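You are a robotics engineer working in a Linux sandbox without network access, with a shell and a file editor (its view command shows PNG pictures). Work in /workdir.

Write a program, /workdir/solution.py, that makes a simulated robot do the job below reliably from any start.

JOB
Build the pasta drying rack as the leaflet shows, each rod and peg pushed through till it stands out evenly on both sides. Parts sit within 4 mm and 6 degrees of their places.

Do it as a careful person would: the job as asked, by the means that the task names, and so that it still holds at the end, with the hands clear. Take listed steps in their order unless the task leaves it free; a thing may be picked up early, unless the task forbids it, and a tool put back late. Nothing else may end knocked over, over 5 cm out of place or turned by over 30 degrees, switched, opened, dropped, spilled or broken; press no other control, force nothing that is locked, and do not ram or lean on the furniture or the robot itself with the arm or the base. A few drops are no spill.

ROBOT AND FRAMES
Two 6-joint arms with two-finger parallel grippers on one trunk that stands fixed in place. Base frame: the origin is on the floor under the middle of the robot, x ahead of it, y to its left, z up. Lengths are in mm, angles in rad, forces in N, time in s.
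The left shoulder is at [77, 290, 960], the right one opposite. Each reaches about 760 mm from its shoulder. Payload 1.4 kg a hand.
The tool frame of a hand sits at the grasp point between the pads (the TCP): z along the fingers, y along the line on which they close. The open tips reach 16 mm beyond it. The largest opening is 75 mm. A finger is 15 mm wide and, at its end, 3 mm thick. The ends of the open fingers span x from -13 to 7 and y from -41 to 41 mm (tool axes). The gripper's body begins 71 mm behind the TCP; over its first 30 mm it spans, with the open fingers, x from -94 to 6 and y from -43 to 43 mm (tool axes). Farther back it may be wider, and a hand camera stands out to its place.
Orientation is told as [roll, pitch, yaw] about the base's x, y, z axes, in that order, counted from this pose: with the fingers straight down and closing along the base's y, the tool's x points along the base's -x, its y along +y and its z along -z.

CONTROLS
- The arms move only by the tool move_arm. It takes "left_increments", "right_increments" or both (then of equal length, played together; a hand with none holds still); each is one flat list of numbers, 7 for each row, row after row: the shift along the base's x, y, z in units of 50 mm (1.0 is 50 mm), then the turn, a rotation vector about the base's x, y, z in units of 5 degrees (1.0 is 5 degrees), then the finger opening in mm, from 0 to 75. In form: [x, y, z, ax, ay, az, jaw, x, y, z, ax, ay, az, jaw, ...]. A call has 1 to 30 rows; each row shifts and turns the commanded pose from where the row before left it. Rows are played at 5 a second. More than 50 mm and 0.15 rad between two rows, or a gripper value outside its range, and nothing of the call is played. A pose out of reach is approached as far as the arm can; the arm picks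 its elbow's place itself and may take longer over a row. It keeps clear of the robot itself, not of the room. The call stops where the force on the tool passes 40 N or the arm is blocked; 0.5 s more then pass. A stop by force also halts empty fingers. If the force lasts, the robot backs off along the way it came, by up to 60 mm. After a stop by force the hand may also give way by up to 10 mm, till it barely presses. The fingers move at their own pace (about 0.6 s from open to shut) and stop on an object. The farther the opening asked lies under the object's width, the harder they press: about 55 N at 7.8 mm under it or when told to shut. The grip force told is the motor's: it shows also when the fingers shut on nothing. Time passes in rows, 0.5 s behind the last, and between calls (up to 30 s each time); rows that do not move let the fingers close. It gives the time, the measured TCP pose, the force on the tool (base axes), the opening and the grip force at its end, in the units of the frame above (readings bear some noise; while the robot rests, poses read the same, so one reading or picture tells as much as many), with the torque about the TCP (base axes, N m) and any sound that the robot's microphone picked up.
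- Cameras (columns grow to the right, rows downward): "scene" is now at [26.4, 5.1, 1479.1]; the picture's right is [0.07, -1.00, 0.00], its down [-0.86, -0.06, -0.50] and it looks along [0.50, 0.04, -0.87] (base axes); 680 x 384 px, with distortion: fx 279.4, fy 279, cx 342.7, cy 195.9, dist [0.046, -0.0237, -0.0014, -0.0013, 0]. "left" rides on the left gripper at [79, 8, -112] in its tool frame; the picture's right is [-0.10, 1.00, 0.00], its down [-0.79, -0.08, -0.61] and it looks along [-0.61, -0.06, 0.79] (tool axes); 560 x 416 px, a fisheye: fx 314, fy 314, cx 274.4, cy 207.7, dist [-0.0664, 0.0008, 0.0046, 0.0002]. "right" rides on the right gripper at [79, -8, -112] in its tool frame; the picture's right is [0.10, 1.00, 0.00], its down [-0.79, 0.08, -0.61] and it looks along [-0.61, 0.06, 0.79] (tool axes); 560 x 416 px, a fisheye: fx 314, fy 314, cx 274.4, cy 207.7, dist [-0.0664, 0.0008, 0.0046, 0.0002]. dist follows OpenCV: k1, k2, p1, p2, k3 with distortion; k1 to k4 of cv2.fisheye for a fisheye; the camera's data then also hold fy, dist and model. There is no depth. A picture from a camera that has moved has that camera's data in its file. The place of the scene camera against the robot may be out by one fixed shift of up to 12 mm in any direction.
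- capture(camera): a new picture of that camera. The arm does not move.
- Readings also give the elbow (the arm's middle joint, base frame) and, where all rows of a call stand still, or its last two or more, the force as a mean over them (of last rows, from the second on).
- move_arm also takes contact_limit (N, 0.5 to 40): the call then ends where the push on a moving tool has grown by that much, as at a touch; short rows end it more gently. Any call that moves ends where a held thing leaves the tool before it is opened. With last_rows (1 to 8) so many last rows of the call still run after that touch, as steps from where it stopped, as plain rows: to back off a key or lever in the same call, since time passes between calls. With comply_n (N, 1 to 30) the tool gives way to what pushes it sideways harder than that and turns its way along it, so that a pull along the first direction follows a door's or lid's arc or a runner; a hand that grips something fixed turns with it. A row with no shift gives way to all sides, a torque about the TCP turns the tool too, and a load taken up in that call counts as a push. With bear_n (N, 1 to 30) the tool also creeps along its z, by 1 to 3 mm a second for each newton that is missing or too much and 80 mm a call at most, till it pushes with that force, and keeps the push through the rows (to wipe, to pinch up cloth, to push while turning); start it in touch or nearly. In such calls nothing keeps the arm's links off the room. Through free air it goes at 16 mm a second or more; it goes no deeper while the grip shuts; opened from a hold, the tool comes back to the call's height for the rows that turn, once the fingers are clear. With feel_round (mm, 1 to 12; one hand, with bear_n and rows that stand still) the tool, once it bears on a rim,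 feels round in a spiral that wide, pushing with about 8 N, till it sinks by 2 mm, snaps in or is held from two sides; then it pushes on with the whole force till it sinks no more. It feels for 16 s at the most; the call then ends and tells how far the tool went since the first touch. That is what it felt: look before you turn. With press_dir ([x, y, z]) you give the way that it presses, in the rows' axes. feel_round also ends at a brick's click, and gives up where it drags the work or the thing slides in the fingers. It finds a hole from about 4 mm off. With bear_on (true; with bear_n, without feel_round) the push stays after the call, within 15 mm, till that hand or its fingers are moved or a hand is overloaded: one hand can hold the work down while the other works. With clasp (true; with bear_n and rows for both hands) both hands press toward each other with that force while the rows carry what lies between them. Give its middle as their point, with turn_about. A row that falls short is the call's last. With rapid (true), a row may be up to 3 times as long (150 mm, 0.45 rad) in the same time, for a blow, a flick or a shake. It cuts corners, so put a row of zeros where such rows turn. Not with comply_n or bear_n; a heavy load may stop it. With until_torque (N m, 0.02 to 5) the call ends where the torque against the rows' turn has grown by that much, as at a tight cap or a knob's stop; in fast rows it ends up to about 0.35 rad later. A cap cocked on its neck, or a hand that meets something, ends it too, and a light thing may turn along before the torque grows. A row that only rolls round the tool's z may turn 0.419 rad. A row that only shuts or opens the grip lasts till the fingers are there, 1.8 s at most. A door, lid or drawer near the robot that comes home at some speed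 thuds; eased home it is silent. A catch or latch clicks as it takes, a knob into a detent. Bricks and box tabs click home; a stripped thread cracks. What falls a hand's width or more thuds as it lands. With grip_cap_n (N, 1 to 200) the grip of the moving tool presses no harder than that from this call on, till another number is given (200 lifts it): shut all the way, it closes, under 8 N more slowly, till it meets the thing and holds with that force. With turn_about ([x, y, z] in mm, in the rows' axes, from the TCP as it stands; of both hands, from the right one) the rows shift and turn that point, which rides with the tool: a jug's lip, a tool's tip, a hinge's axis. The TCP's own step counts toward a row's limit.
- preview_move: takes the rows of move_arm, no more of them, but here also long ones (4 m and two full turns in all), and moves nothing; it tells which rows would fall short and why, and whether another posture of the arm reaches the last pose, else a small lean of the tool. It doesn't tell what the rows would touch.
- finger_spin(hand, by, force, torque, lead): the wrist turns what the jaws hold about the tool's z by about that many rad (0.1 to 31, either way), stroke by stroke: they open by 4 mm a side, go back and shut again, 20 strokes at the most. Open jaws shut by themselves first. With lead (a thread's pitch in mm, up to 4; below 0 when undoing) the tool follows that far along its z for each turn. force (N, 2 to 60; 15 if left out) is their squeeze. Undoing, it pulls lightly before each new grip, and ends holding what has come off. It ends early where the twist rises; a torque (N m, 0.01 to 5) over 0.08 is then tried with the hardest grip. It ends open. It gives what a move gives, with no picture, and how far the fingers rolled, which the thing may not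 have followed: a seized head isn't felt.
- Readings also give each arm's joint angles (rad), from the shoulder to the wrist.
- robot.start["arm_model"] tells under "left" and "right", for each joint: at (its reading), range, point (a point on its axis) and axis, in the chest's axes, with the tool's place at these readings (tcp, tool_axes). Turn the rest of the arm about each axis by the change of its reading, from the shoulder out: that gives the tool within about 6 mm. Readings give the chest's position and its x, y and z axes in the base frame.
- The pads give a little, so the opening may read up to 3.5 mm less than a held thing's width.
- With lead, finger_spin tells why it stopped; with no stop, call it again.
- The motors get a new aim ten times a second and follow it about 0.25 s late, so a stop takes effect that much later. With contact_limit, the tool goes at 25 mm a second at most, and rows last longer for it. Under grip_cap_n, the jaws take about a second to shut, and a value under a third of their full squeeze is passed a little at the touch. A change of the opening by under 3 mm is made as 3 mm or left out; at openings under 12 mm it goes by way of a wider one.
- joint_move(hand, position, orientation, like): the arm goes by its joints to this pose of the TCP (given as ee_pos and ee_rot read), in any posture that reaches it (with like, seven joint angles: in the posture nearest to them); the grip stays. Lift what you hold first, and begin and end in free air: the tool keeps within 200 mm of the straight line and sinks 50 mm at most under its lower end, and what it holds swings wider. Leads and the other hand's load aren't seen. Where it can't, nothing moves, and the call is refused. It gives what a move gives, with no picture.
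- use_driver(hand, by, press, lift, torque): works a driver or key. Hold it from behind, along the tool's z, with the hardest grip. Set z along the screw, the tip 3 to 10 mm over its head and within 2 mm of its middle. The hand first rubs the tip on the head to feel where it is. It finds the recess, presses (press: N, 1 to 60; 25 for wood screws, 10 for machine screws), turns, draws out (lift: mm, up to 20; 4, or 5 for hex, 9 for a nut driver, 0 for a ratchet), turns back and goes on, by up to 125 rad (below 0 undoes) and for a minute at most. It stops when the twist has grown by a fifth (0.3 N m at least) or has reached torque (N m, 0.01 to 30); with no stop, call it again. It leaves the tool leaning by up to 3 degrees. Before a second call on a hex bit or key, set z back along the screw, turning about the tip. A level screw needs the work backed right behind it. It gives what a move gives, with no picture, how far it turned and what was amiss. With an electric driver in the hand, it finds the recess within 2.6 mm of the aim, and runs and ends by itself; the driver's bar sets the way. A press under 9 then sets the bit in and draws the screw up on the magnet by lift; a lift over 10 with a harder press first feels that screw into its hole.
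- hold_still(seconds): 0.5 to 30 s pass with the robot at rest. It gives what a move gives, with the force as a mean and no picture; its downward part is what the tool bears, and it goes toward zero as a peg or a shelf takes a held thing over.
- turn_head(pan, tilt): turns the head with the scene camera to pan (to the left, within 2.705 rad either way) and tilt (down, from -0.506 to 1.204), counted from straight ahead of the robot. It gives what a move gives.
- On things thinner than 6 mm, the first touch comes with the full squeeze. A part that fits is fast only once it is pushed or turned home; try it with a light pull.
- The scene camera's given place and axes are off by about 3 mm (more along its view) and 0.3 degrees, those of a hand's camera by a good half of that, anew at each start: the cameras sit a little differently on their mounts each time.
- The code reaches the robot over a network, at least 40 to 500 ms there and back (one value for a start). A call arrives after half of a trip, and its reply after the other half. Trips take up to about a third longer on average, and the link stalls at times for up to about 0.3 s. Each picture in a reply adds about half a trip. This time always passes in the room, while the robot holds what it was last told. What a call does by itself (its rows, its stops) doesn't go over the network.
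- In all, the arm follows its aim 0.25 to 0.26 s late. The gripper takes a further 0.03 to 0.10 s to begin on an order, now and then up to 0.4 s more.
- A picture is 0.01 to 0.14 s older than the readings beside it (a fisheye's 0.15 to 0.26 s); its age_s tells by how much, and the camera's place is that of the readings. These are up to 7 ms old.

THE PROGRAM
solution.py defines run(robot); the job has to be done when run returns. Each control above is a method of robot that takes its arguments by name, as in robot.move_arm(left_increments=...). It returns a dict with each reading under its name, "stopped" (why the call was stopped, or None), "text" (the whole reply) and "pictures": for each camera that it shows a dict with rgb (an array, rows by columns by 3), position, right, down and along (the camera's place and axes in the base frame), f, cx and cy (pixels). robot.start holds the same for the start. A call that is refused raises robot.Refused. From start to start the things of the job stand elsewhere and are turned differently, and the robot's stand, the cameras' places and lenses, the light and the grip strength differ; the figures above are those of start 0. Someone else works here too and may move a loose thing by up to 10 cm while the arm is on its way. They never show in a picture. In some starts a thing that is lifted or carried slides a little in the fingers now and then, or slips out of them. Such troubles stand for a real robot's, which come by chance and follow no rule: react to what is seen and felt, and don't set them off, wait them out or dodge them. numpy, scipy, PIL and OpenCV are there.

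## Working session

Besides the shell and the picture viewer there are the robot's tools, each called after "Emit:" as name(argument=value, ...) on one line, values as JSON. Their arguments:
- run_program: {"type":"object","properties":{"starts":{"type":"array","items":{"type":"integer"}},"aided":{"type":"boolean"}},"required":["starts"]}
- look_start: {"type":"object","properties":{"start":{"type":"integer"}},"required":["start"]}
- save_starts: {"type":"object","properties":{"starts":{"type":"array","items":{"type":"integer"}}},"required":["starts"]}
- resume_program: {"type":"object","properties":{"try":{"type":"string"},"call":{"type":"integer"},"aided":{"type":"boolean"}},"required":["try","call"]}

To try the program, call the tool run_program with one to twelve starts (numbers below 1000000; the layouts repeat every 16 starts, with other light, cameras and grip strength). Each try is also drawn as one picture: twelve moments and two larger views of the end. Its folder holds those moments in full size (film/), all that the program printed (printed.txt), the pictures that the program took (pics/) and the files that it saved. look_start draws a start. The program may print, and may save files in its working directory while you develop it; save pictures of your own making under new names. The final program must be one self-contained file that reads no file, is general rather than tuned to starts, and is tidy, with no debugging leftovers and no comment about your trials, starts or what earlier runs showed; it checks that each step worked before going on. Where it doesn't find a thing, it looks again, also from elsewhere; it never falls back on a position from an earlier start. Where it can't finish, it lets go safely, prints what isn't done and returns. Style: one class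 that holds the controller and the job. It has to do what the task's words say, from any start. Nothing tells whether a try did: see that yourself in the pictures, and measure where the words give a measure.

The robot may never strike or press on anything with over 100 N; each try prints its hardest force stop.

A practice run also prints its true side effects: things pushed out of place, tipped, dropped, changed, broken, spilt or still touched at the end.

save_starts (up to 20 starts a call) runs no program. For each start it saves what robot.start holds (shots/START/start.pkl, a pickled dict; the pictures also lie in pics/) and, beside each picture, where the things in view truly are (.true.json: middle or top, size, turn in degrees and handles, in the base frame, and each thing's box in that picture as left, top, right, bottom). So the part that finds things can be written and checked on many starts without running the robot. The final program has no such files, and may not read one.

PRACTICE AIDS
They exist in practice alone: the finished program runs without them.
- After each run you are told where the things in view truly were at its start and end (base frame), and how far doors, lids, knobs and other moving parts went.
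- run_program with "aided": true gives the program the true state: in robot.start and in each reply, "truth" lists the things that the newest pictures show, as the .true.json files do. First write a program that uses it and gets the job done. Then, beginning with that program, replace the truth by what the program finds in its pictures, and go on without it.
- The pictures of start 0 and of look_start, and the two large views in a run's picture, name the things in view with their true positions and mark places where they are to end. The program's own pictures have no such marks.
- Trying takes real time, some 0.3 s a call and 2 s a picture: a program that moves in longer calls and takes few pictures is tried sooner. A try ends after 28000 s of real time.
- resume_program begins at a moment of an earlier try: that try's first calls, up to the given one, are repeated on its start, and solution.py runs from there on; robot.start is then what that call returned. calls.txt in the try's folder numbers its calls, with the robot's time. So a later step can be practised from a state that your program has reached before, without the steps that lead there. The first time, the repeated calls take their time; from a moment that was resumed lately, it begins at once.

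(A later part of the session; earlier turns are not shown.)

```bash
cd /workdir; cat src/c_filter.py
```

```text
    # ---------------------------------------------------------------- the filter

    def add_frame(self, name, parent, pose, spread, kind=None):
        """Takes a frame into the filter, with its pose in its parent and that pose's spread."""
        if name not in self.frames:
            self.frames[name] = SimpleNamespace(span=self.add_states(6))
        entry = self.frames[name]
        entry.parent, entry.pose, entry.kind = parent, pose, kind
        self.cov[entry.span, :] = self.cov[:, entry.span] = 0
        self.loosen(name, spread)

    def add_states(self, count):
        first = len(self.cov)
        self.cov = np.pad(self.cov, (0, count))
        return slice(first, first + count)

    def loosen(self, name, spread, about=(0, 0, 0)):
        """Allows that a frame has moved: shifts (mm) and turns (degrees) in its own axes."""
        span, lever = self.frames[name].span, adjoint(frame(about))
        self.cov[span, span] += lever @ np.diag((np.array(spread, float) * (1, 1, 1, DEG, DEG, DEG)) ** 2) @ lever.T

    def locate(self, name):
        """A frame's pose in the base frame, and how its small motions follow from the states."""
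        entry = self.frames[name]
        pose, slope = self.locate(entry.parent) if entry.parent else (np.eye(4), np.zeros((6, len(self.cov))))
        if name in HANDS:
            arm = self.arms[name]
            tool, points, axes = arm_chain(name, arm.joints + arm.errors)
            slope[:, arm.span] = adjoint(pose) @ np.c_[np.cross(points, axes), axes].T
            pose = pose @ tool
        pose = pose @ entry.pose
        slope[:, entry.span] += adjoint(pose)
        return pose, slope

    def pose(self, name):
        return self.locate(name)[0]

    def relation(self, name, to, at=(0, 0, 0)):
        """The pose of a point of one frame in another, and its slope in that point's axes."""
        (pose, slope), (origin, origin_slope) = self.locate(name), self.locate(to)
        pose = pose @ frame(at)
        return inverse(origin) @ pose, adjoint(inverse(pose)) @ (slope - origin_slope)

    def doubt(self, name, to, at=(0, 0, 0)):
        slope = self.relation(name, to, at)[1]
        return np.sqrt(np.maximum(np.einsum("ij,jk,ik->i", slope, self.cov, slope), 0))

    def attach(self, name, parent, twin=np.eye(4)):
        """From now on the frame rides on another one. A symmetry (twin) renames its axes."""
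        entry, (pose, slope) = self.frames[name], self.relation(name, parent)
        change = np.eye(len(self.cov))
        change[entry.span] = adjoint(inverse(twin)) @ slope
        self.cov, entry.parent, entry.pose = change @ self.cov @ change.T, parent, pose @ twin

    def snapshot(self):
        return {n: f.pose for n, f in self.frames.items()}, {h: a.errors for h, a in self.arms.items()}

    def apply(self, snapshot, step):
        for name, pose in snapshot[0].items():
            self.frames[name].pose = pose @ nudge(step[self.frames[name].span])
        for hand, errors in snapshot[1].items():
            self.arms[hand].errors = errors + step[self.arms[hand].span]

    def assume(self, name, to, pose, spread, at=(0, 0, 0)):
        """Feeds in that a point of a frame has a known pose in another; None leaves an axis free."""
        known = [i for i, s in enumerate(spread) if s is not None]
        noise = np.array([spread[i] * (1 if i < 3 else DEG) for i in known])
        actual, slope = self.relation(name, to, at)
        miss, slope = offset(inverse(actual) @ pose)[known], slope[known]
        gain = self.cov @ slope.T @ np.linalg.inv(slope @ self.cov @ slope.T + np.diag(noise ** 2))
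        self.apply(self.snapshot(), gain @ miss)
        self.cov = self.cov - gain @ slope @ self.cov
        self.cov = (self.cov + self.cov.T) / 2

    def follow_arm(self, hand, joints):
        """Takes in new joint readings; the farther an arm went, the less its old error holds."""
        arm, entry = self.arms[hand], self.frames[hand]
        way, arm.joints = np.abs(joints - arm.joints), joints
        if way.max() < 0.003:
            return
        self.cov[arm.span, arm.span] += np.diag(JOINT_PLAY ** 2 * np.minimum(way / 0.3, 1))
        keep = np.exp(-way.sum() / 0.6)
        entry.pose = nudge(keep * offset(entry.pose))
        self.cov[entry.span, :] *= keep
        self.cov[:, entry.span] *= keep
        self.loosen(hand, np.sqrt(1 - keep ** 2) * TOOL_WANDER + (0.1, 0.1, 0.1, 0.03, 0.03, 0.03), about=(0, 0, -100))

    # ---------------------------------------------------------------- seeing

    def parts(self):
        return [name for name, entry in self.frames.items() if entry.kind]

    def hand_solids(self, hand, tool, gap):
        """The fingers, the gripper's body and the camera of a hand at a pose."""
        fingers = [moved_solid(tool @ frame(EY * side * gap / 2), FINGERS[side]) for side in (-1, 1)]
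        camera = moved_solid(tool @ self.frames[hand + " camera"].pose, CAMERA_BOX.solids[0])
        return fingers + [moved_solid(tool, planes) for planes in PALM.solids] + [camera]

    def screens(self, camera, poses):
        """What can hide an edge from a camera: solids with margins, and the arms' links."""
        solids, links = [], []
        for name, pose in poses.items():
            if self.frames[name].kind:
                solids += [(moved_solid(pose, planes), -0.4) for planes in SHAPES[self.frames[name].kind].solids]
        for hand in HANDS:
            own = self.hand_solids(hand, poses[hand], self.arms[hand].gap)
            if hand == camera:
                solids += [(planes, 1.0) for planes in own[:3]]
            else:
                solids += [(planes, 2.0) for planes in own[:2]] + [(planes, 6.0) for planes in own[2:]]
                links.append(link_centres(hand, self.arms[hand].joints))
        return solids, np.vstack(links)

    @staticmethod
    def unhidden(screens, eye, points):
        solids, links = screens
        seen = np.ones(len(points), bool)
        for planes, margin in solids:
            seen &= ~hides(planes, eye, points, margin)
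        rays, centres = points - eye, links - eye
        share = np.clip(rays @ centres.T / (rays * rays).sum(1)[:, None], 0, 1)
        return seen & (np.linalg.norm(share[..., None] * rays[:, None] - centres, axis=2) > 50).all(1)

    @staticmethod
    def facing_edges(kind, eye):
        """The edge samples of a shape that face an eye: point, direction, way into the part, length, crease."""
        rows = SHAPES[kind].edges
        point, along, face, other, length, code = *np.split(rows[:, :12], 4, 1), rows[:, 12], rows[:, 13]
        view = unit(eye - point)
        a, b = (view * face).sum(1), (view * other).sum(1)
        crease = np.minimum(a, b) > 0.1 * (code == 2)
        shown = np.where(code == 1, a > 0.2, (np.maximum(a, b) > 0.1) & ((code == 0) | ~crease))
        sliver = np.where(code == 0, (np.minimum(a, b) > 0) & (np.minimum(a, b) < 0.07), False)
        keep = shown & ~sliver
        found = [point[keep], along[keep], -(face + other)[keep], length[keep], (crease & (code == 0))[keep]]
        found[2][(code == 1)[keep]] = -other[keep & (code == 1)]
        if kind in ROUND:
            radius, half = ROUND[kind]
            toward, distance = unit(eye * (1, 0, 1)), max(np.hypot(eye[0], eye[2]), radius * 1.5)
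            ticks = np.arange(3 - half, half - 2.9, 4.0)[:, None] * EY
            for side in (-1, 1):
                out = radius / distance * toward + side * np.sqrt(1 - (radius / distance) ** 2) * np.cross(EY, toward)
                count = len(ticks)
                more = [ticks + radius * out, np.tile(EY, (count, 1)), np.tile(-out, (count, 1)),
                        np.full(count, 4.0), np.zeros(count, bool)]
                found = [np.concatenate(pair) for pair in zip(found, more)]
        return found

    def expected_edges(self, camera, picture, names):
        """Where the filter expects edges in a picture, and how they move with the states."""
        located = {name: self.locate(name) for name in self.parts() + list(HANDS)}
        view, view_slope = self.locate(camera + " camera")
        screens, into = self.screens(camera, {n: pose for n, (pose, _) in located.items()}), inverse(view)
        rows = []
        for index, name in enumerate(names):
            pose = located[name][0]
            point, along, inward, length, crease = self.facing_edges(self.frames[name].kind, carry(inverse(pose), view[:3, 3]))
            rows.append(np.c_[carry(pose, point), along @ pose[:3, :3].T, inward @ pose[:3, :3].T, length, crease,
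                              np.full(len(point), index)])
        rows = np.vstack(rows)
        local = carry(into, rows[:, :3])
        rows = rows[in_view(picture, project(picture, local)) & (local[:, 2] > 25)]
        rows = rows[self.unhidden(screens, view[:3, 3], rows[:, :3])]
        points, owner = rows[:, :3], rows[:, 11].astype(int)
        pixels = project(picture, carry(into, points))
        by_point = np.stack([project(picture, carry(into, points + 0.01 * axis)) - pixels for axis in np.eye(3)], -1) / 0.01
        along, inward = (np.einsum("nij,nj->ni", by_point, rows[:, k:k + 3]) for k in (3, 6))
        normal = unit(along[:, ::-1] * (1, -1))
        normal *= np.where((normal * inward).sum(1) > 0, -1, 1)[:, None]
        by_motion = np.concatenate([by_point, np.cross(points[:, None], by_point)], 2)
        slope, end = np.zeros((len(rows), 2, len(self.cov))), np.zeros(len(rows), bool)
        for index, name in enumerate(names):
            own = owner == index
            slope[own] = by_motion[own] @ (located[name][1] - view_slope)
            if self.frames[name].kind in ROUND:
                end[own] = np.abs((unit(by_point[own] @ located[name][0][:3, 1]) * normal[own]).sum(1)) > 0.6
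        return SimpleNamespace(pixels=pixels, normal=normal, slope=slope, owner=owner, crease=rows[:, 10] > 0, end=end,
                               length=np.linalg.norm(along, axis=1) * rows[:, 9])

    @staticmethod
    def find_edges(image, wood, edges, reach):
        """For each expected edge, how far out along its normal a fitting one lies, and how strong it is."""
        ticks = np.arange(-np.ceil(reach.max()) - 3, np.ceil(reach.max()) + 3.1, 0.5)
        line = edges.pixels[:, None] + ticks[None, :, None] * edges.normal[:, None]
        across = edges.normal[:, None, ::-1] * (1, -1)
        profile = sum(colours_at(image, line + k * across) for k in (-1.2, 0, 1.2)) / 3
        strength = 2 * np.linalg.norm(gaussian_filter1d(profile, 1.4, axis=1, order=1), axis=2)
        wooden = sum(colours_at(wood, line + k * across) for k in (-1.2, 0, 1.2)) > 1.4
        middle = strength[:, 4:-4]
        peak = (middle > strength[:, 3:-5]) & (middle >= strength[:, 5:-3]) & (middle > 2.5) & wooden[:, :-8]
        peak &= wooden[:, 8:] | ~edges.crease[:, None]
        spread = ticks[4:-4] / reach[:, None]
        score = peak * np.sqrt(np.minimum(middle, 30)) * np.exp(-1.2 * spread ** 2) * (np.abs(spread) <= 1)
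        rows, best = np.arange(len(score)), score.argmax(1) + 4
        a, b, c = (strength[rows, best + k] for k in (-1, 0, 1))
        return ticks[best] + 0.25 * (a - c) / np.minimum(a - 2 * b + c, -1e-6), b * (score.max(1) > 0)

    @staticmethod
    def edge_distances(image):
        """For eight ways that an edge can face, the distance to the nearest edge of wood facing so."""
        smooth = cv2.GaussianBlur(image, (0, 0), 0.9)
        dx, dy = cv2.Sobel(smooth, cv2.CV_32F, 1, 0), cv2.Sobel(smooth, cv2.CV_32F, 0, 1)
        channel = (dx * dx + dy * dy).argmax(2)[..., None]
        dx, dy = (np.take_along_axis(d, channel, 2)[..., 0] for d in (dx, dy))
        v, u = np.nonzero(cv2.Canny(dx.astype(np.int16), dy.astype(np.int16), 22, 45, L2gradient=True))
        pixels, normal = np.c_[u, v], unit(np.c_[dx[v, u], dy[v, u]])
        pixels, normal = np.vstack([pixels, pixels]), np.vstack([normal, -normal])
        wooden = colours_at(wood_in(image), (pixels - 2.5 * normal)[:32000, None])[:, 0] > 0.7
        pixels, normal = pixels[:32000][wooden], normal[:32000][wooden]
        maps = np.ones((8, *image.shape[:2]), np.uint8)
        for way in range(8):
            facing = normal @ (np.cos(way * np.pi / 4), np.sin(way * np.pi / 4)) > 0.85
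            maps[way, pixels[facing, 1], pixels[facing, 0]] = 0
        return np.array([cv2.distanceTransform(m, cv2.DIST_L2, 3) for m in maps])

    @staticmethod
    def mismatch(distances, pixels, normal, cap):
        """From 0 to 1, how far each edge sample in rows of them lies from a real edge that faces its way."""
        way = np.round(np.arctan2(normal[:, 1], normal[:, 0]) / (np.pi / 4)).astype(int) % 8
        u, v = (np.clip((pixels[:, k::2] + 0.5).astype(np.int32), 0, distances.shape[2 - k] - 1) for k in (0, 1))
        return np.minimum(distances[way, v, u] / cap, 1)

    def search_states(self, distances, edges, start):
        """A sampling search, within the filter's doubt, for states that lay the expected edges on real ones."""
        count, weight = 350, edges.length * (1 + 5 * edges.end)
        chosen = np.searchsorted(np.cumsum(weight), (np.arange(count) + 0.5) * weight.sum() / count)
        values, vectors = np.linalg.eigh(self.cov)
        root = vectors * np.sqrt(np.maximum(values, 0))
        flow = edges.slope[chosen].reshape(2 * count, -1)
        squares, modes = np.linalg.eigh((flow @ root).T @ (flow @ root) / count)
        sizes = np.sqrt(np.maximum(squares[::-1], 1e-9))
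        basis = root @ modes[:, ::-1][:, :np.clip((sizes > 0.4).sum(), 2, 14)]
        origin, flow = edges.pixels[chosen].ravel() - flow @ start, flow @ basis
        draws = self.random.normal(0, 1.2, (2500, basis.shape[1]))
        for cap in np.geomspace(np.clip(sizes[0], 4, 14), 2.5, 8):
            cost = self.mismatch(distances, origin + draws @ flow.T, edges.normal[chosen], cap).mean(1) + 0.004 * (draws ** 2).sum(1)
            best = draws[np.argsort(cost)[:40]]
            parents = best[self.random.integers(0, 40, (3, 700))]
            jitter = self.random.normal(0, 1, parents[0].shape) * np.minimum(0.25 * cap / sizes[:basis.shape[1]], 0.4)
            draws = np.vstack([best, parents[0] + 0.5 * (parents[1] - parents[2]) + jitter])
        return basis @ best[0]

    def search_ends(self, distances, edges, cov):
        """A change of the states that slides rods and pegs till their ends lie on real edges."""
        change = np.zeros(len(cov))
        for owner in np.unique(edges.owner[edges.end]):
            own = edges.end & (edges.owner == owner)
            slope = np.einsum("ni,nij->nj", edges.normal[own], edges.slope[own])
            doubt = np.sqrt(np.maximum(((slope @ cov) * slope).sum(1), 0.01))
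            sigmas = np.linspace(-3.5, 3.5, 2 * int(7 * doubt.max()) + 3)
            changes = change + sigmas[:, None] * (cov @ slope[doubt.argmax()]) / doubt.max()
            pixels = edges.pixels[own].ravel() + changes @ edges.slope[own].reshape(-1, len(cov)).T
            cost = self.mismatch(distances, pixels, edges.normal[own], 2.5).mean(1) + 0.025 * sigmas ** 2
            if cost.min() < 0.7:
                change = changes[cost.argmin()]
        return change

    def fit_picture(self, camera, picture, names, guess=None):
        """Updates the filter with a picture, from a guess at the change of the states or else after a search.
        Gives that change and, for each part, the share of its expected edges that was found,
        their length in pixels, and the length found of a round part's ends less that not found."""
        image, prior, result = picture["rgb"].astype(np.float32), self.snapshot(), dict.fromkeys(names, Match(0, 0, 0))
        cov, wood, distances = self.cov, wood_in(image), self.edge_distances(image)
        step = np.zeros(len(cov)) if guess is None else guess
        self.apply(prior, step)
        for stage, reach in list(enumerate((None, None, 5.0, 3.5, 2.5, 2.0)))[0 if guess is None else 2:]:
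            edges = self.expected_edges(camera, picture, names)
            if len(edges.pixels) < 12:
                self.apply(prior, 0 * step)
                return 0 * step, result
            slope = np.einsum("ni,nij->nj", edges.normal, edges.slope)
            doubt = np.sqrt(np.maximum(((slope @ self.cov) * slope).sum(1), 0))
            if reach is None:
                if max(np.percentile(doubt, 90), (doubt * edges.end).max()) > (7.0 if stage else 2.0):
                    step = self.search_states(distances, edges, step)
                    self.apply(prior, step)
                continue
            if stage == 4:
                change = self.search_ends(distances, edges, cov)
                step, edges.pixels = step + change, edges.pixels + edges.slope @ change
            miss, strength = self.find_edges(image, wood, edges, np.minimum(1.8 + 3 * doubt, reach))
            strength *= ~edges.end | (stage >= 4)
            weight = np.minimum(edges.length / 6, 1) * (strength > 0) / (0.6 ** 2 + (4 / np.maximum(strength, 1)) ** 2)
            bulge = (edges.owner[:, None] == np.arange(len(names))) * ~edges.crease[:, None] * 0.25
            target, left = miss + slope @ step, miss
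            for _ in range(4):
                robust = weight / (1 + (left / (0.22 * reach)) ** 2) ** 1.5
                coupling, own = slope.T @ (robust[:, None] * bulge), 1 + robust @ bulge ** 2
                information = slope.T @ (robust[:, None] * slope) - coupling @ (coupling / own).T
                pull = slope.T @ (robust * target) - coupling @ ((robust * target) @ bulge / own)
                cov = np.linalg.solve(np.eye(len(step)) + self.cov @ information, self.cov)
                step = cov @ pull
                left = target - slope @ step
                left = left - bulge @ ((robust * left) @ bulge / own)
            self.apply(prior, step)
        self.cov = (cov + cov.T) / 2
        good = (strength > 0) & (np.abs(left) < 0.9)
        for index, name in enumerate(names):
            length = edges.length * (edges.owner == index)
            result[name] = Match(length @ good / max(length.sum(), 1), length.sum(), length @ (edges.end * (2 * good - 1)))
        self.last_fit = (edges, good, miss)
        return step, result
```

View /workdir/pics/m.png

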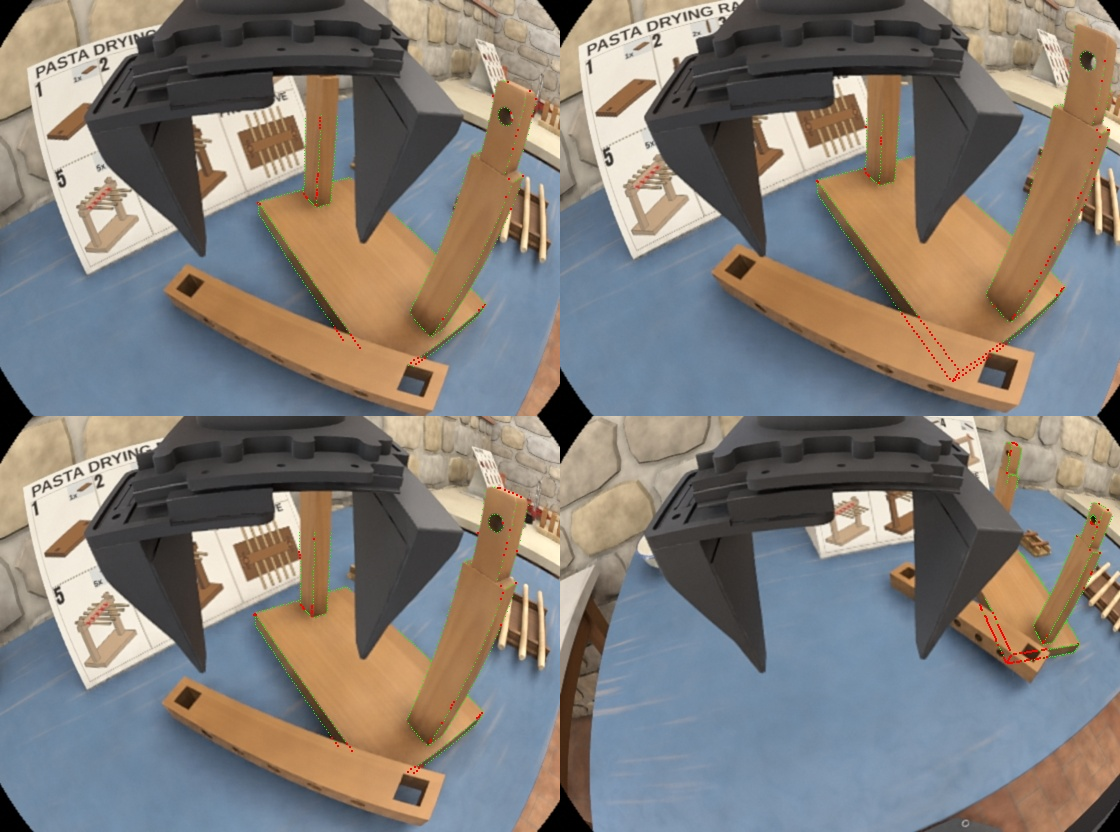

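```bash
cd /workdir/dev; cat sol_res.py; cat sol_dev.py; cat devlib.py 2>/dev/null | head -120; ls
```

```text
import sys; sys.path.insert(0,'/workdir/dev')
from harness import *
RUN,CK='052_start217','done5'
def run(robot):
    def go():
        c=Dev.resume(robot,f'/workdir/runs/{RUN}/ck/{CK}.pkl'); c.quiet=True
        c.work_off(FIRST_SLACK)
    full(go)
import sys; sys.path.insert(0,'/workdir/dev')
from harness import *
def run(robot):
    def go():
        c=Dev(Bot(robot)); c.quiet=True; c.build()
    full(go)
__pycache__
build.py
calib.pkl
chk.py
ctl.py
e1.py
e2.py
e3.py
e9.py
ed.py
final.py
final_042.py
final_050.py
harness.py
lib.py
measure.py
rack.py
rack036.py
refit.py
selfcol.pkl
show.py
sim.py
sol_dev.py
sol_res.py
sol_shift.py
sol_swivel.py
t1.py
t10.py
t11.py
t12.py
t13.py
t14.py
t15.py
t16.py
t17.py
t18.py
t19.py
t2.py
t20.py
t21.py
t22.py
t23.py
t3.py
t30.py
t31.py
t32.py
t33.py
t34.py
t35.py
t36.py
t37.py
t38.py
t4.py
t40.py
t41.py
t42.py
t43.py
t44.py
t45.py
t46.py
t47.py
t48.py
t49.py
t5.py
t50.py
t51.py
t52.py
t53.py
t54.py
t55.py
t56.py
t57.py
t58.py
t59.py
t6.py
t60.py
t61.py
t62.py
t63.py
t64.py
t7.py
t8.py
t9.py
util.py
```

```bash
cd /workdir; cat src/g_fitting.py
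```

```text
    # ---------------------------------------------------------------- fitting

    def tool_for(self, hand, pose):
        """The hand's pose that gives what it holds a pose."""
        return pose @ inverse(self.load(hand)[1])

    def hosts(self, slot):
        """What a slot's part goes into or onto: a part for each of its tips."""
        if slot.kind in ("upright", "rod"):
            return ["base" if slot.kind == "upright" else "beam"]
        uprights = [other.part for other in self.slots[:2] if other.x * slot.x >= 0]
        return uprights if slot.twin[1, 1] > 0 else uprights[::-1]

    def site(self, slot):
        """A slot's pose, from where its hosts are."""
        base, host = self.pose("base"), self.pose(self.hosts(slot)[0])
        if slot.kind == "beam":
            far, near = (carry(self.pose(other.part), TOP_Z * EZ) for other in self.slots[:2])
            along, across = unit(far - near), unit(np.cross(base[:3, 2], far - near))
            return frame((far + near) / 2, np.c_[along, across, np.cross(along, across)]) @ frame((BEAM_Z - UPRIGHT_Z - TOP_Z) * EZ)
        at = {"upright": (slot.x, 0, UPRIGHT_Z), "peg": (0, 0, PEG_HOLE_Z), "rod": (slot.x, 0, 0)}[slot.kind]
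        return host @ nearest_twin("base", inverse(host) @ base) @ frame(at)

    def aim(self, slot, short):
        """The pose of a slot's part when it is short of home by so much."""
        return self.site(slot) @ slot.twin @ frame(-short * SEATS[slot.kind].way)

    def misses(self, slot):
        """For each tip of a slot's part, how far it is beside its hole's axis and how far short of home."""
        seat, pose = SEATS[slot.kind], inverse(self.aim(slot, 0)) @ self.pose(slot.part)
        miss = carry(pose, seat.tips) - seat.tips
        self.note("tip", slot.part, *(miss + seat.deep * seat.way), turn_of(pose) / DEG,
                  *[self.doubt(slot.part, host, tip)[:3] for host, tip in zip(self.hosts(slot), seat.tips)])
        return np.linalg.norm(np.cross(miss, seat.way), axis=1), -miss @ seat.way

    def tip_doubt(self, slot):
        """How unsure the tips of a slot's part are against their holes: the worst along each axis."""
        tips = zip(self.hosts(slot), SEATS[slot.kind].tips)
        return np.max([self.doubt(slot.part, host, tip)[:3] for host, tip in tips], axis=0)

    def depth(self, slot):
        return SEATS[slot.kind].deep - self.misses(slot)[1].max()

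    def in_hole(self, slot):
        """Whether a slot's part has gone in, at least by its tips."""
        slot.twin = nearest_twin(slot.kind, inverse(self.site(slot)) @ self.pose(slot.part))
        aside, short = self.misses(slot)
        return aside.max() < 4 + SHAPES[slot.kind].radius / 15 * (slot.kind == "rod") and np.abs(short).max() < SEATS[slot.kind].deep - 4

    def thread(self, slot):
        """Tells the filter that a part that has gone in runs through its holes, or its holes round the tenons."""
        seat = SEATS[slot.kind]
        for host, tip in zip(self.hosts(slot), seat.tips):
            if slot.kind in ROUND:
                tip = min(-(inverse(self.aim(slot, 0)) @ self.pose(slot.part))[1, 3], tip[1] - 4) * EY
            hole = carry(inverse(self.pose(host)), self.site(slot)[:3, 3]) * (slot.kind != "beam")
            pose = self.relation(slot.part, host, tip)[0]
            on_axis = frame(np.where(seat.way, pose[:3, 3], hole), pose[:3, :3])
            self.assume(slot.part, host, on_axis, [None if share else 0.4 for share in seat.way] + [None] * 3, tip)

    def allow_sway(self, size):
        """Allows that a touch has shifted the base and has rocked what stands on it."""
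        self.loosen("base", size * np.array([0.8, 0.8, 0.1, 0.15, 0.05, 0.2]))
        for name in self.parts():
            kind, parent = self.frames[name].kind, self.frames[name].parent
            if (kind, parent) == ("upright", "base"):
                self.loosen(name, size * np.array([0.1, 0.1, 0.2, 0.5, 0.4, 0.4]), about=FOOT_Z * EZ)
            elif (kind, parent) == ("beam", "base"):
                self.loosen(name, size * np.array([1, 0.1, 0.1, 0.7, 0.05, 0.5]), about=(FOOT_Z + UPRIGHT_Z - BEAM_Z) * EZ)
            elif (kind, parent) == ("upright", "beam"):
                self.loosen(name, size * np.array([0.05, 0.05, 0.02, 0.25, 0.25, 0.1]), about=(BEAM_Z - UPRIGHT_Z) * EZ)

    def watch(self, hand, slot, size=1.0, inside=False):
        """Both hands' cameras follow up a move of a held part that may have touched the rack. Gives its misses."""
        self.check_hold(hand)
        self.allow_slip(hand, size / 4)
        self.allow_sway(size)
        if inside:
            self.thread(slot)
        lost = [self.see(camera, [slot.part, *self.hosts(slot)]) for camera in (OTHER[hand], hand)]
        if set(lost[0]) & set(lost[1]):
            raise Lost(lost[0])
        if lost[0] and self.see(OTHER[hand], lost[0]):
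            self.take_up_watch(hand, slot)
        return self.misses(slot)

    def take_up_watch(self, hand, slot):
        """The free hand finds a place, out of the other's way, from which it sees the held part and its hosts."""
        seat, body = SEATS[slot.kind], self.body(hand, self.arms[hand].gap, self.load(hand))
        tools = np.array([self.tool_for(hand, self.aim(slot, short)) for short in (seat.deep + 10, seat.deep / 2, -10)])
        keep_off = np.vstack([self.arm_points(hand, joints, body, 15) for joints in self.joints_for(hand, tools)[0]])
        for host, tip in zip(self.hosts(slot), seat.tips):
            self.sight(OTHER[hand], [slot.part, host], tip, keep_off)

    def courses(self, slot, stop=0.0):
        """For each symmetry of a slot's part, poses on its way in till it is short of home by a stop."""
        seat = SEATS[slot.kind]
        steps = [frame(-short * seat.way) for short in (seat.deep + 30, seat.deep / 2 + 15, stop)]
        return self.site(slot) @ symmetries(slot.kind)[:, None] @ steps

    def stop(self, slot):
        """How far short of home a slot's part has to be let go for a new grip, as the fingers would meet the rack:
        a peg that is held at its middle, a rod that has slid between the pads."""
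        hand = self.holder(slot.part)
        place = carry(self.present_grip(hand).pose, 12 * EZ)[1] if hand else -np.inf
        if slot.kind == "peg":
            return 0.0 if hand and place < -20 else PEG_REGRIP
        return place + 50 if slot.kind == "rod" and place > -41 else 0.0

    def fitting_holds(self, hand, slot):
        return self.rate_grips(hand, slot.part, self.grip_options(slot.kind, True), self.courses(slot), MARGIN[slot.kind])

    def pick(self, slot):
        """Lifts a slot's part with a hold that takes it to its place, or else that leaves room for the other hand to."""
        name, pose, courses = slot.part, self.pose(slot.part), self.courses(slot, self.stop(slot))
        self.rests = {}
        if slot.kind in ROUND and 17 < self.frames[name].pose[2, 3] < 25:
            level = turn(EZ * np.arctan2(-pose[0, 1], pose[1, 1]))
            self.rests[slot.kind + " rest"] = frame((*pose[:2, 3], self.pose("table")[2, 3] + 3), level)
        holds = self.holds_on(name, False, shifted(pose, (LIFT[slot.kind] - 10) * EZ))
        plans = [(fitting.rating, hold) for hold in holds
                 for fitting in self.rate_grips(hold.hand, name, [hold.grip], courses, MARGIN[slot.kind])]
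        if all(rating < 0 for rating, _ in plans):
            takers = {hand: self.fitting_holds(OTHER[hand], slot) for hand in HANDS}
            for hold in holds[:40]:
                found = self.find_hand_over(name, hold.hand, hold.grip, takers[hold.hand], 3.0)
                plans.append((found[0].rating - 15 if found else -50, hold))
        hand = self.take(name, max(plans, key=lambda plan: plan[0] + plan[1].rating)[1])
        self.line(hand, shifted(self.pose(hand), LIFT[slot.kind] * EZ), 10, 0.8)
        self.allow_shove(self.loose(slot.kind) if slot.kind in ROUND else [], pose[:3, 3])
        self.check_hold(hand)

    def bring(self, slot):
        """Gets a slot's part into a hand that can take it to its place. Gives that hand."""
        name = slot.part
        if not self.holder(name):
            self.pick(slot)
        for attempt in range(4):
            giver = self.holder(name)
            given, taker = self.present_grip(giver), OTHER[giver]
            for hold in self.rate_grips(giver, name, [given], self.courses(slot, self.stop(slot)), MARGIN[slot.kind] - 5):
                slot.twin = hold.twin
                return giver
            anyhow = [Hold(0, taker, grip, None) for grip in self.random.permutation(self.grip_options(slot.kind, True))]
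            found = self.find_hand_over(name, giver, given, self.fitting_holds(taker, slot))
            found = found or self.find_hand_over(name, giver, given, anyhow)
            if not found or attempt == 3:
                break
            self.hand_over(name, *found)
        raise Trouble(f"no hand can take the {name} to its place")

    def present(self, slot):
        """Brings a slot's part before its hole. Gives the hand that holds it."""
        seat, hand = SEATS[slot.kind], self.bring(slot)
        self.travel(hand, self.tool_for(hand, self.aim(slot, seat.deep + 28)))
        self.check_hold(hand)
        self.allow_slip(hand, 1.0)
        if self.see(hand, [slot.part]):
            self.allow_slip(hand, 5.0)
        self.take_up_watch(hand, slot)
        return hand

    def enter(self, hand, slot):
        """Sets the tips of a held part into their holes: strokes to the rim till one ends in line, then a push.
        A push that fails rocks the rack, so the next stroke aims where the rack stood before."""
        seat, pushes, rocked = SEATS[slot.kind], 0, False
        aim = self.aim(slot, seat.deep + 4)
        for attempt in range(18):
            if self.stroke(hand, self.tool_for(hand, aim), aim[:3, :3] @ seat.way, learn=0.5 if attempt else 1):
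                raise Trouble(f"the {slot.part} ran into something")
            aside, short = self.watch(hand, slot, 1.0 if rocked else 0.15)
            poor_view = self.tip_doubt(slot)[seat.way == 0].max() > POOR_VIEW
            if rocked and pushes % 3 == 0 or poor_view and attempt % 2 == 0:
                self.take_up_watch(hand, slot)
                aside, short = self.misses(slot)
            if short.max() < seat.deep - 6 and aside.max() < 3:
                return
            aim = self.aim(slot, seat.deep - 1.5)
            rocked = aside.max() < 1.1 + 0.05 * attempt and short.min() < seat.deep + 1.2 + 0.3 * attempt
            if rocked:
                wiggle, pushes = WIGGLE * (pushes > 0), pushes + 1
                self.line(hand, self.tool_for(hand, self.aim(slot, seat.deep - 12 - 2 * wiggle)), 4 - 2 * wiggle, wiggle=wiggle)
                depth = seat.deep - self.watch(hand, slot)[1]
                if depth.min() > 4:
                    return
                host, tip = self.hosts(slot)[depth.argmin()], seat.tips[depth.argmin()]
                on_rim = self.relation(slot.part, host, tip + (0.3 - depth.min()) * seat.way)[0]
                self.assume(slot.part, host, on_rim, [0.4 if share else None for share in seat.way] + [None] * 3, tip)
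        raise Trouble(f"the {slot.part} does not go into its hole")

    def drive(self, hand, slot):
        """Pushes a held part on along its hole, till it is as far as the grip allows or sticks for the third time.
        Rods and pegs bind unless the grip is light and the pads stay in line with the hole.
        A push rocks the rack away, which wedges a rod whose rear end is low, so the hand rides a little high."""
        seat, round_part, axes = SEATS[slot.kind], slot.kind in ROUND, self.load(hand)[1][:3, :3]
        short, ahead, aside, stuck, slack = self.misses(slot)[1].mean(), 0.0, np.zeros(3), 0, 1.4

        def tool(depth):
            load, aim = self.load(hand)[1], shifted(self.aim(slot, depth), RIDE_HIGH * (slot.kind == "rod") * EZ)
            return aim @ inverse(swivelled(load, axes) if round_part else load)

        for _ in range(12):
            goal = self.stop(slot) if round_part else -4.0
            near = (4.0 if goal else slack) if round_part else 5.5
            if abs(short - goal) < near or 0 < short < goal or stuck == 3:
                return
            if round_part:
                self.set_jaw(hand, 0, LIGHT_GRIP)
            if np.linalg.norm(turn_of(inverse(tool(short)) @ self.pose(hand))) > 2 * DEG:
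                self.line(hand, tool(short), 3)
            target = short + (goal - short) / np.ceil(abs(short - goal) / seat.step)
            self.line(hand, shifted(tool(target - ahead), aside), 2 if stuck else 5, wiggle=WIGGLE if stuck else 0)
            before, short = short, self.watch(hand, slot, inside=True)[1].mean()
            if slot.kind == "rod":
                aside = np.clip(aside + 0.6 * (tool(short) - self.pose(hand))[:3, 3], -3.5, 3.5)
            self.note("drive", target, ahead, short, aside)
            if short - target + ahead > (9 if before - short < 0.4 * (before - target) else 14) and short > goal + near:
                self.line(hand, tool(min(short + 6, seat.deep - 8)), 5)
                short, ahead, stuck = self.watch(hand, slot, inside=True)[1].mean(), 0.0, stuck + 1
            elif (short - goal) * (before - goal) < 0:
                ahead, slack = -0.6 * ahead, 2.1
            else:
                ahead = np.clip(ahead + 0.7 * (short - target), -6, 8)

    def inspect(self, slot):
        """Looks how far a part that no hand holds has gone in: from where the hands are, then from other places."""
        seat, name, hosts, ends, seen = SEATS[slot.kind], slot.part, self.hosts(slot), 0.0, False
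        hands = sorted(HANDS, key=lambda hand: np.linalg.norm(self.pose(hand)[:3, 3] - self.pose(name)[:3, 3]))
        self.allow_move(name, 1.5)
        self.thread(slot)
        for attempt, hand in enumerate(hands[::-1] + hands * 2):
            lost = self.look(hand, [name, hosts[0]]) if attempt > 1 else self.see(hand, [name, *hosts])
            self.note("inspect", name, lost, np.round(self.fits[name], 2))
            seen |= name not in lost and self.fits[name].length > 50
            ends += self.fits[name].ends
            if lost or ends < 0:
                self.allow_move(name, 2)
                ends = 0.0
            sure = self.tip_doubt(slot) @ np.abs(seat.way) < 0.7
            if attempt and not lost and sure and (slot.kind not in ROUND or ends > 8):
                return
        raise Trouble(f"cannot see how far the {name} has gone in") if seen else Lost([name])

    def fill(self, slot, slack):
        """Fits a slot's part, from whatever state it is in, till it is seen to be home within some slack (mm)."""
        for attempt in range(6):
            hand = self.holder(slot.part)
            if not hand and self.in_hole(slot):
                self.inspect(slot)
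                if self.in_hole(slot) and np.abs(self.misses(slot)[1]).max() < min(slack + 0.4 * attempt, 3.3):
                    return
            if not self.in_hole(slot):
                hand = self.present(slot)
                self.enter(hand, slot)
            else:
                hand = hand or self.take(slot.part, self.holds_on(slot.part, True, self.aim(slot, 0))[0])
                self.in_hole(slot)
                self.thread(slot)
                self.see(hand, [slot.part])
                self.take_up_watch(hand, slot)
            self.drive(hand, slot)
            if self.depth(slot) < FIRM_DEPTH:
                raise Trouble(f"the {slot.part} sticks at the rim")
            self.let_go(hand, slot)
        raise Trouble(f"the {slot.part} does not get home")

    def let_go(self, hand, slot):
        """Leaves a part in its hole. A peg that is in by its tip alone sags."""
        short, entry = self.misses(slot)[1].max(), self.frames[slot.part]
        self.release(hand, self.hosts(slot)[0] if slot.kind in ROUND else "base")
        if slot.kind == "peg" and short > 28:
            rim, up = (short - 11) * EY, self.pose(slot.part)[2, :3]
            entry.pose = entry.pose @ frame(rim, turn(np.cross(EY, up) * PEG_SAG)) @ frame(-rim)
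```

```bash
cd /workdir; cat src/e_motion.py
```

```text
    # ---------------------------------------------------------------- moving

    def joints_for(self, hand, pose):
        """The joint readings at which a hand truly has a pose, and the room left there (mm, below 0: none)."""
        joints, reach = arm_joints(hand, inverse(self.frames[hand + " root"].pose) @ pose @ inverse(self.frames[hand].pose))
        joints = joints - self.arms[hand].errors
        return joints, np.minimum(reach, 150 * np.minimum(joints - JOINT_LOW, JOINT_HIGH - joints).min(-1))

    def pose_for(self, hand, joints):
        return self.frames[hand + " root"].pose @ arm_pose(hand, joints + self.arms[hand].errors) @ self.frames[hand].pose

    def play(self, hand, aims, **options):
        """Sends the arm through aims, given as the tool's poses in its readings. Gives why it stopped, or None."""
        arm, rows = self.arms[hand], []
        for aim in aims:
            step = np.r_[aim[:3, 3] - arm.command[:3, 3], turn_of(aim @ inverse(arm.command))]
            count = 1 + int(max(np.linalg.norm(step[:3]) / 48, np.linalg.norm(step[3:]) / 0.14))
            rows += [np.r_[step[:3] / 50 / count, step[3:] / (5 * DEG) / count, arm.jaw]] * count
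            arm.command = aim
        for first in range(0, len(rows), 30):
            increments = {hand + "_increments": np.ravel(rows[first:first + 30]).tolist()}
            self.take_reading(self.robot.move_arm(**increments, **options))
            if self.reading["stopped"] or "out of reach" in self.reading["text"]:
                arm.command, arm.drag = self.read_tool(hand), np.zeros(6)
                return self.reading["stopped"] or SHORT
        return None

    def follow(self, hand, path, learn=0.0):
        """Moves through joint readings, aiming ahead by the joints' friction. In free air, a share (learn)
        of what the arm misses at the end is made up for in later moves."""
        arm, aims = self.arms[hand], []
        for before, joints in zip([arm.joints, *path], path):
            arm.drag = np.clip(arm.drag + (joints - before) / 0.003, -1, 1)
            aims.append(arm_pose(hand, joints + FRICTION_LAG * arm.drag))
        stopped = self.play(hand, aims + aims[-1:] * 2)
        arm.command = blend(arm.command, arm_pose(hand, arm.joints + FRICTION_LAG * arm.drag), learn)
        return stopped

    def line(self, hand, pose, step=12.0, learn=0.0, wiggle=0.0):
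        """Moves the hand straight to a pose, by a step (mm) in each row; with a wiggle (mm), in a screw round that line."""
        start = self.pose(hand)
        change, way = offset(inverse(start) @ pose), unit(pose[:3, 3] - start[:3, 3])
        count = 1 + int(max(np.linalg.norm(change[:3]), 300 * np.linalg.norm(change[3:])) / step)
        aside = wiggle * unit(np.cross(way, self.random.normal(size=3)))
        poses = [shifted(blend(start, pose, k / count), turn(k * way) @ aside) for k in range(1, count)]
        path, room = self.joints_for(hand, np.array(poses + [pose]))
        return self.follow(hand, path[:max(1, np.cumprod(room > -2).sum())], learn)

    def stroke(self, hand, pose, way, back=25.0, learn=1.0):
        """Backs off and runs up to a pose along a way. Small moves stick, but the same stroke ends alike each time."""
        path = self.joints_for(hand, np.array([shifted(pose, -share * back * way) for share in (1, 0.65, 0.3, 0)]))[0]
        run = path[-1] - path[0]
        start = path[0] - np.where(run < 0, -1, 1) * np.maximum(RUN_UP - np.abs(run), 0)
        return self.follow(hand, [(self.arms[hand].joints + start) / 2, start, start, start, *path[1:]], learn)

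    def set_jaw(self, hand, jaw, squeeze=200):
        arm, order = self.arms[hand], (float(np.clip(jaw, 0, 75)), squeeze)
        if order != (arm.jaw, arm.squeeze):
            arm.jaw, arm.squeeze = order
            self.play(hand, [arm.command] * 4, grip_cap_n=squeeze)

    def body(self, hand, gap, load=None):
        """A hand's solids, all but the fingers with some to spare, and points on them, in its own axes.
        A load is the kind and pose of a held part."""
        solids = self.hand_solids(hand, np.eye(4), gap)
        solids[2:] = [planes - (0, 0, 0, 7) for planes in solids[2:]]
        points = [finger_skin(side) + EY * side * gap / 2 for side in (-1, 1)]
        points += [PALM.skin[::7], carry(self.frames[hand + " camera"].pose, CAMERA_BOX.skin[::3])]
        if load:
            solids += [moved_solid(load[1], planes) for planes in SHAPES[load[0]].solids]
            points.append(carry(load[1], SHAPES[load[0]].skin[::3]))
        points = np.vstack(points)
        size = max(len(planes) for planes in solids)
        return SimpleNamespace(planes=np.vstack([np.resize(planes, (size, 4)) for planes in solids]), count=len(solids),
                               points=points, low=points.min(0)[:, None] - 7, high=points.max(0)[:, None] + 7)

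    def load(self, hand):
        name = self.arms[hand].holds
        return name and (self.frames[name].kind, inverse(self.pose(hand)) @ self.pose(name))

    def arm_points(self, hand, joints, body, berth=0.0):
        """An arm as an obstacle: points, each with a radius."""
        points, links = carry(self.pose_for(hand, joints), body.points), link_centres(hand, joints)
        return np.r_[np.c_[points, np.full(len(points), berth)], np.c_[links, np.full(len(links), LINK_RADIUS + berth)]]

    def obstacles(self, ignore=(), arm=None, berth=15.0):
        """Points on the things on the table, and on an arm if one is named."""
        things = [(self.frames[name].kind, self.pose(name)) for name in self.parts() if name not in ignore]
        points = np.vstack([PLATFORM] + [carry(pose, SHAPES[kind].skin) for kind, pose in things + list(self.rests.items())])
        points = points[points[:, 2] > self.frames["table"].pose[2, 3] + 2]
        points = np.r_[np.c_[points, np.zeros(len(points))], np.c_[self.leaflet, np.full(len(self.leaflet), 8)]]
        if arm:
            points = np.r_[points, self.arm_points(arm, self.arms[arm].joints, self.body(arm, self.arms[arm].gap), berth)]
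        return np.asfortranarray(points)

    @staticmethod
    def body_clearance(body, tool, obstacles, most):
        into, radius = inverse(tool), obstacles[:, 3]
        local = into[:3, :3] @ obstacles[:, :3].T + into[:3, 3:]
        near = np.maximum(body.low - local, local - body.high).max(0) - radius < most
        if not near.any():
            return most
        depth = (body.planes[:, :3] @ local[:, near] + body.planes[:, 3:]).reshape(body.count, -1, near.sum())
        return min(most, (depth.max(1).min(0) - radius[near]).min())

    def clearance(self, hand, joints, body, obstacles, most=40.0):
        """How far an arm with its hand stays from the obstacles and the table, which the fingers may graze."""
        tool, links = self.pose_for(hand, joints), link_centres(hand, joints)
        least = min(most, (body.points @ tool[2, :3]).min() + tool[2, 3] - self.frames["table"].pose[2, 3] + 3)
        least = self.body_clearance(body, tool, np.column_stack([links[:6], np.full(6, LINK_RADIUS)]), least)
        least = self.body_clearance(body, tool, obstacles, least)
        low, high = links[1:].min(0)[:, None], links[1:].max(0)[:, None]
        near = obstacles[np.maximum(low - obstacles.T[:3], obstacles.T[:3] - high).max(0) - obstacles[:, 3] < LINK_RADIUS + least]
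        return (cdist(links[1:], near[:, :3]) - near[:, 3] - LINK_RADIUS).min(initial=least)

    def route(self, hand, goal, berth, effort):
        """A free way to joint readings, as the corners of straight legs. The corners of the last ways serve again."""
        arm = self.arms[hand]
        body, obstacles = self.body(hand, arm.gap, self.load(hand)), self.obstacles([arm.holds], OTHER[hand], berth)
        nodes = [arm.joints, goal]
        ends = [(joints, self.clearance(hand, joints, body, obstacles)) for joints in nodes]

        def free(start, end, margin):
            length, share = max(np.abs(end - start) @ JOINT_LEVER, 1), 0.0
            while share < 1:
                joints = start + share * (end - start)
                need = min([margin] + [room - 2 + 0.06 * np.abs(joints - near) @ JOINT_LEVER for near, room in ends])
                room = self.clearance(hand, joints, body, obstacles, 60)
                if room < need:
                    return False
                share += max(1.5 * room, 15) / length
            return True

        for pose in [self.pose_for(hand, joints) for joints in nodes]:
            back = -pose[:3, 2]
            vias = [shifted(pose, up * EZ + out * back) for up, out in product((0, 55, 130, 220), (0, 20, 55, 120))][1:]
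            vias += [via @ nudge(self.random.normal(0, (15, 15, 15, 0.12, 0.12, 0.12))) for via in vias]
            nodes += [joints for joints, room in zip(*self.joints_for(hand, np.array(vias))) if room > 5]
        nodes += arm.trail
        for share in self.random.uniform(0, 1, 90):
            joints = arm.joints + share * (goal - arm.joints) + self.random.normal((0, -0.35, 0, -0.1, 0, 0), 0.3)
            if self.joints_for(hand, self.pose_for(hand, joints))[1] > 10 and joints[2] > 0.6:
                nodes.append(joints)
        for margin, tries in ((30, 100), (15, 400), (7, 600)):
            lengths, checked = cdist(nodes * JOINT_LEVER, nodes * JOINT_LEVER) + 60, set()
            for _ in range(int(effort * tries)):
                before, way = dijkstra(lengths, indices=0, return_predecessors=True)[1], [1]
                while way[0] > 0:
                    way.insert(0, before[way[0]])
                if way[0] < 0:
                    break
                for leg in [(k, k) for k in way] + list(zip(way, way[1:])):
                    if leg not in checked and not free(nodes[leg[0]], nodes[leg[1]], margin):
                        lengths[leg if leg[0] != leg[1] else leg[0]] = np.inf
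                        break
                    checked.add(leg)
                else:
                    arm.trail = ([nodes[k] for k in way] + arm.trail)[:14]
                    return [nodes[k] for k in way]
        return None

    def travel(self, hand, pose, legs=None, make_room=True):
        """Takes a hand to a pose by a free way, with a wider berth for the other arm if the robot holds it back.
        If there is none, the other hand makes room, unless it holds something."""
        arm, goal, other = self.arms[hand], self.joints_for(hand, pose)[0], OTHER[hand]
        may_move = make_room and not self.arms[other].holds
        for attempt in range(6):
            if np.abs(goal - arm.joints).max() < (0.08 if attempt else 0.02):
                return
            legs = legs or self.route(hand, goal, 15.0 + 12 * attempt, 0.5 if may_move else 2)
            if may_move and (legs is None or attempt > 1):
                self.travel(other, parking_pose(other), make_room=False)
                return self.travel(hand, pose, make_room=False)
            if legs is None:
                raise Trouble(f"no free way for the {hand} hand")
            path = []
            for start, end in zip(legs, legs[1:]):
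                count = 2 + int(np.linalg.norm((end - start) * JOINT_LEVER) / 28)
                path += [start + (end - start) * (1 - np.cos(np.pi * (k + 1) / count)) / 2 for k in range(count)]
            if self.follow(hand, path, 0.6) not in (None, SHORT):
                raise Trouble(f"the {hand} arm was stopped on its way")
            legs = None
        raise Trouble(f"the {hand} arm did not get to its goal")

    def park(self, *hands):
        for hand in hands:
            if np.abs(self.pose(hand) - parking_pose(hand)).max() > 40:
                self.travel(hand, parking_pose(hand))
```

```bash
cd /workdir/dev; cat harness.py; cat ed.py; cat sol_swivel.py; cat final.py
```

```text
"""dev only: logging robot, checkpoints, overlays"""
from util import *
import os, traceback
T0=time.time()
class Bot:
    def __init__(s,robot,n=0): s.r=robot; s.start=robot.start; s.Refused=robot.Refused; s.n=n; s.last=robot.start; s.truth={}
    def __getattr__(s,k):
        f=getattr(s.r,k)
        def call(**kw):
            r=f(**kw); s.n+=1; s.last=r
            odd=[l for l in r.get('text','').split('\n') if l and not l.startswith(('time_s','left_','right_','chest','head','truth')) and 'joints allow a turn' not in l]
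            if odd and k!='capture': print(f'[{s.n}] TEXT',' / '.join(odd)[:300])
            if r.get('stopped'): print(f'[{s.n}] STOPPED',k,r['stopped'])
            return r
        return call
class Dev(RackBuilder):
    quiet=False; prev=''; ndone=0
    def note(s,*w):
        n=s.robot.n
        if w[0]=='see':
            _,cam,pic,fits=w
            os.makedirs('ov',exist_ok=True)
            try: cv2.imwrite(f'ov/{n:03d}_{cam}.jpg',overlay(s,cam,pic)[:,:,::-1])
            except Exception: pass
            if not s.quiet or any(sh<.7 and l>50 for sh,l,_ in fits.values()): print(f'[{n}] see {cam}',' '.join(f"{k.replace(' ','')[:2]+k[-1]}:{sh:.2f}/{l:.0f}" for k,(sh,l,_) in fits.items() if l>50 and (sh<.8 or l>400)))
        elif w[0]=='done': s.checkpoint('done%d'%s.ndone,quiet=True); s.ndone+=1; print(f'[{n}] DONE',w[1],'t=%.0f real=%.0f'%(s.reading['time_s'],time.time()-T0))
        else:
            line=' '.join(map(str,(f'[{n}]',*w)))
            if line!=s.prev: print(line)
            s.prev=line
    def see(s,camera,*a,**k):
        if s.keep: s.checkpoint(f'see{s.robot.n+1}',quiet=True)
        r=super().see(camera,*a,**k)
        if s.keep: pickle.dump(s.robot.last,open(f'ck/pic{s.robot.n}.pkl','wb'))
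        return r
    keep=True
    def checkpoint(s,tag,quiet=False):
        os.makedirs('ck',exist_ok=True)
        d={k:v for k,v in s.__dict__.items() if k not in('robot','last_fit','faults')}
        d['reading']={k:v for k,v in d['reading'].items() if k!='pictures'}
        st={'pictures':{c:{k:(v if k!='rgb' else np.zeros(v.shape[:2]+(0,))) for k,v in p.items()} for c,p in s.robot.start['pictures'].items()}}
        pickle.dump((d,s.robot.n,st),open(f'ck/{tag}.pkl','wb'))
        if not quiet: print(f'[{s.robot.n}] checkpoint',tag,'t=%.0f'%s.reading['time_s'])
    @classmethod
    def resume(cls,robot,path):
        d,n,st=pickle.load(open(path,'rb')); c=cls.__new__(cls); c.__dict__.update(d)
        for a in c.arms.values(): a.__dict__.setdefault('trail',[])
        c.robot=Bot(robot,n) if robot else SimpleNamespace(n=n); c.robot.start=st; c.faults=(Trouble,robot.Refused) if robot else (Trouble,); return c
def seed(c,things): seed_truth(c,things)
def compare(c,things):
    """filter minus truth for the parts"""
    out=''
    for t in things:
        k=KIND.get(t['name']); N=[n for n in c.parts() if n.startswith(k or '?')]
        if N:
            n=min(N,key=lambda n:np.linalg.norm(c.pose(n)[:3,3]-t['centre'])); e=c.pose(n)[:3,3]-t['centre']
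            out+=' %s(%.0f %.0f %.0f)'%(n[:2]+n[-1],*e)
    return out
def guarded(f):
    def run(robot):
        t=time.time()
        try: f(robot)
        except Exception: print(traceback.format_exc()[-1500:])
        print('real %.0f s'%(time.time()-t))
    return run

def full(robot,quiet=True):
    """whole job; the detailed log goes to log.txt, a digest to the output"""
    import sys,io,contextlib
    out=sys.stdout
    class Tee:
        def __init__(s): s.f=open('log.txt','w'); s.buf=''
        def write(s,t):
            s.f.write(t); s.f.flush(); s.buf+=t
            while '\n' in s.buf:
                l,s.buf=s.buf.split('\n',1)
                if not l.startswith('[') or 'STOPPED' in l: out.write(l[:200]+'\n')
        def flush(s): pass
    with contextlib.redirect_stdout(Tee()):
        t=time.time()
        try: robot()
        except Exception: print(traceback.format_exc()[-1200:])
        print('real %.0f s'%(time.time()-t))
A,B,C,DS,D,E,F,G,H=['/workdir/src/'+n+'.py' for n in 'a_geometry b_head c_filter d_search d_seeing e_motion f_holding g_fitting h_job'.split()]
def sub(p,a,b):
    s=open(p).read(); assert s.count(a)==1,(p,s.count(a),a); open(p,'w').write(s.replace(a,b))
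def method(p,name,text):
    """replace a whole method"""
    import re
    s=open(p).read(); a=s.index(f'    def {name}('); m=re.search(r'\n\n    (def |@|# ---)',s[a:]); b=a+m.start()+1 if m else len(s)
    open(p,'w').write(s[:a]+text.strip('\n')+'\n'+s[b:])
import sys; sys.path.insert(0,'/workdir/dev')
from harness import *
class T(Dev):
    def pick(s,slot):
        super().pick(slot)
        if slot.troubles: return
        h=s.holder(slot.part); u=RNG.random(); e=s.frames[slot.part]
        if u<0.12 and slot.kind in ROUND:
            print('TEST lay down',slot.part,s.robot.n); s.lay_down(h); raise Trouble('test')
        if slot.kind=='rod' and u<0.7:
            top=s.pose(h); down=RNG.uniform(15,70); s.line(h,shifted(top,-down*EZ),10)
            s.set_jaw(h,0,1.5); s.set_jaw(h,0); s.line(h,top,10); print('TEST droop',slot.part,s.robot.n,round(115-down))
        elif slot.kind!='rod' and u<0.6:
            a=RNG.uniform(6,20)*RNG.choice([-1,1]); e.pose=frame(PINCH,turn(a*DEG*EY))@frame(-PINCH)@e.pose; print('TEST belief',slot.part,s.robot.n,round(a))
def run(robot):
    global RNG; RNG=np.random.default_rng(int(robot.start['left_ee_pos'][0]*10))
    def go():
        c=T(Bot(robot)); c.quiet=True; c.build()
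    full(go)
"""python dev/final.py OUT: rack.py without the notes"""
import ast,sys
src=open('/workdir/dev/rack.py').read(); lines=src.split('\n'); drop=set()
for n in ast.walk(ast.parse(src)):
    if isinstance(n,ast.Expr) and isinstance(n.value,ast.Call) and getattr(n.value.func,'attr','')=='note': drop|=set(range(n.lineno-1,n.end_lineno))
    if isinstance(n,ast.FunctionDef) and n.name=='note': drop|=set(range(n.lineno-2,n.end_lineno))
    if isinstance(n,ast.Assign) and getattr(n.targets[0],'attr','')=='last_fit': drop.add(n.lineno-1)
out='\n'.join(l for i,l in enumerate(lines) if i not in drop)
ast.parse(out); assert 'note(' not in out.replace('note_leaflet(','')
open(sys.argv[1],'w').write(out); print(len(out.split('\n')),'lines, longest',max(map(len,out.split('\n'))))
```

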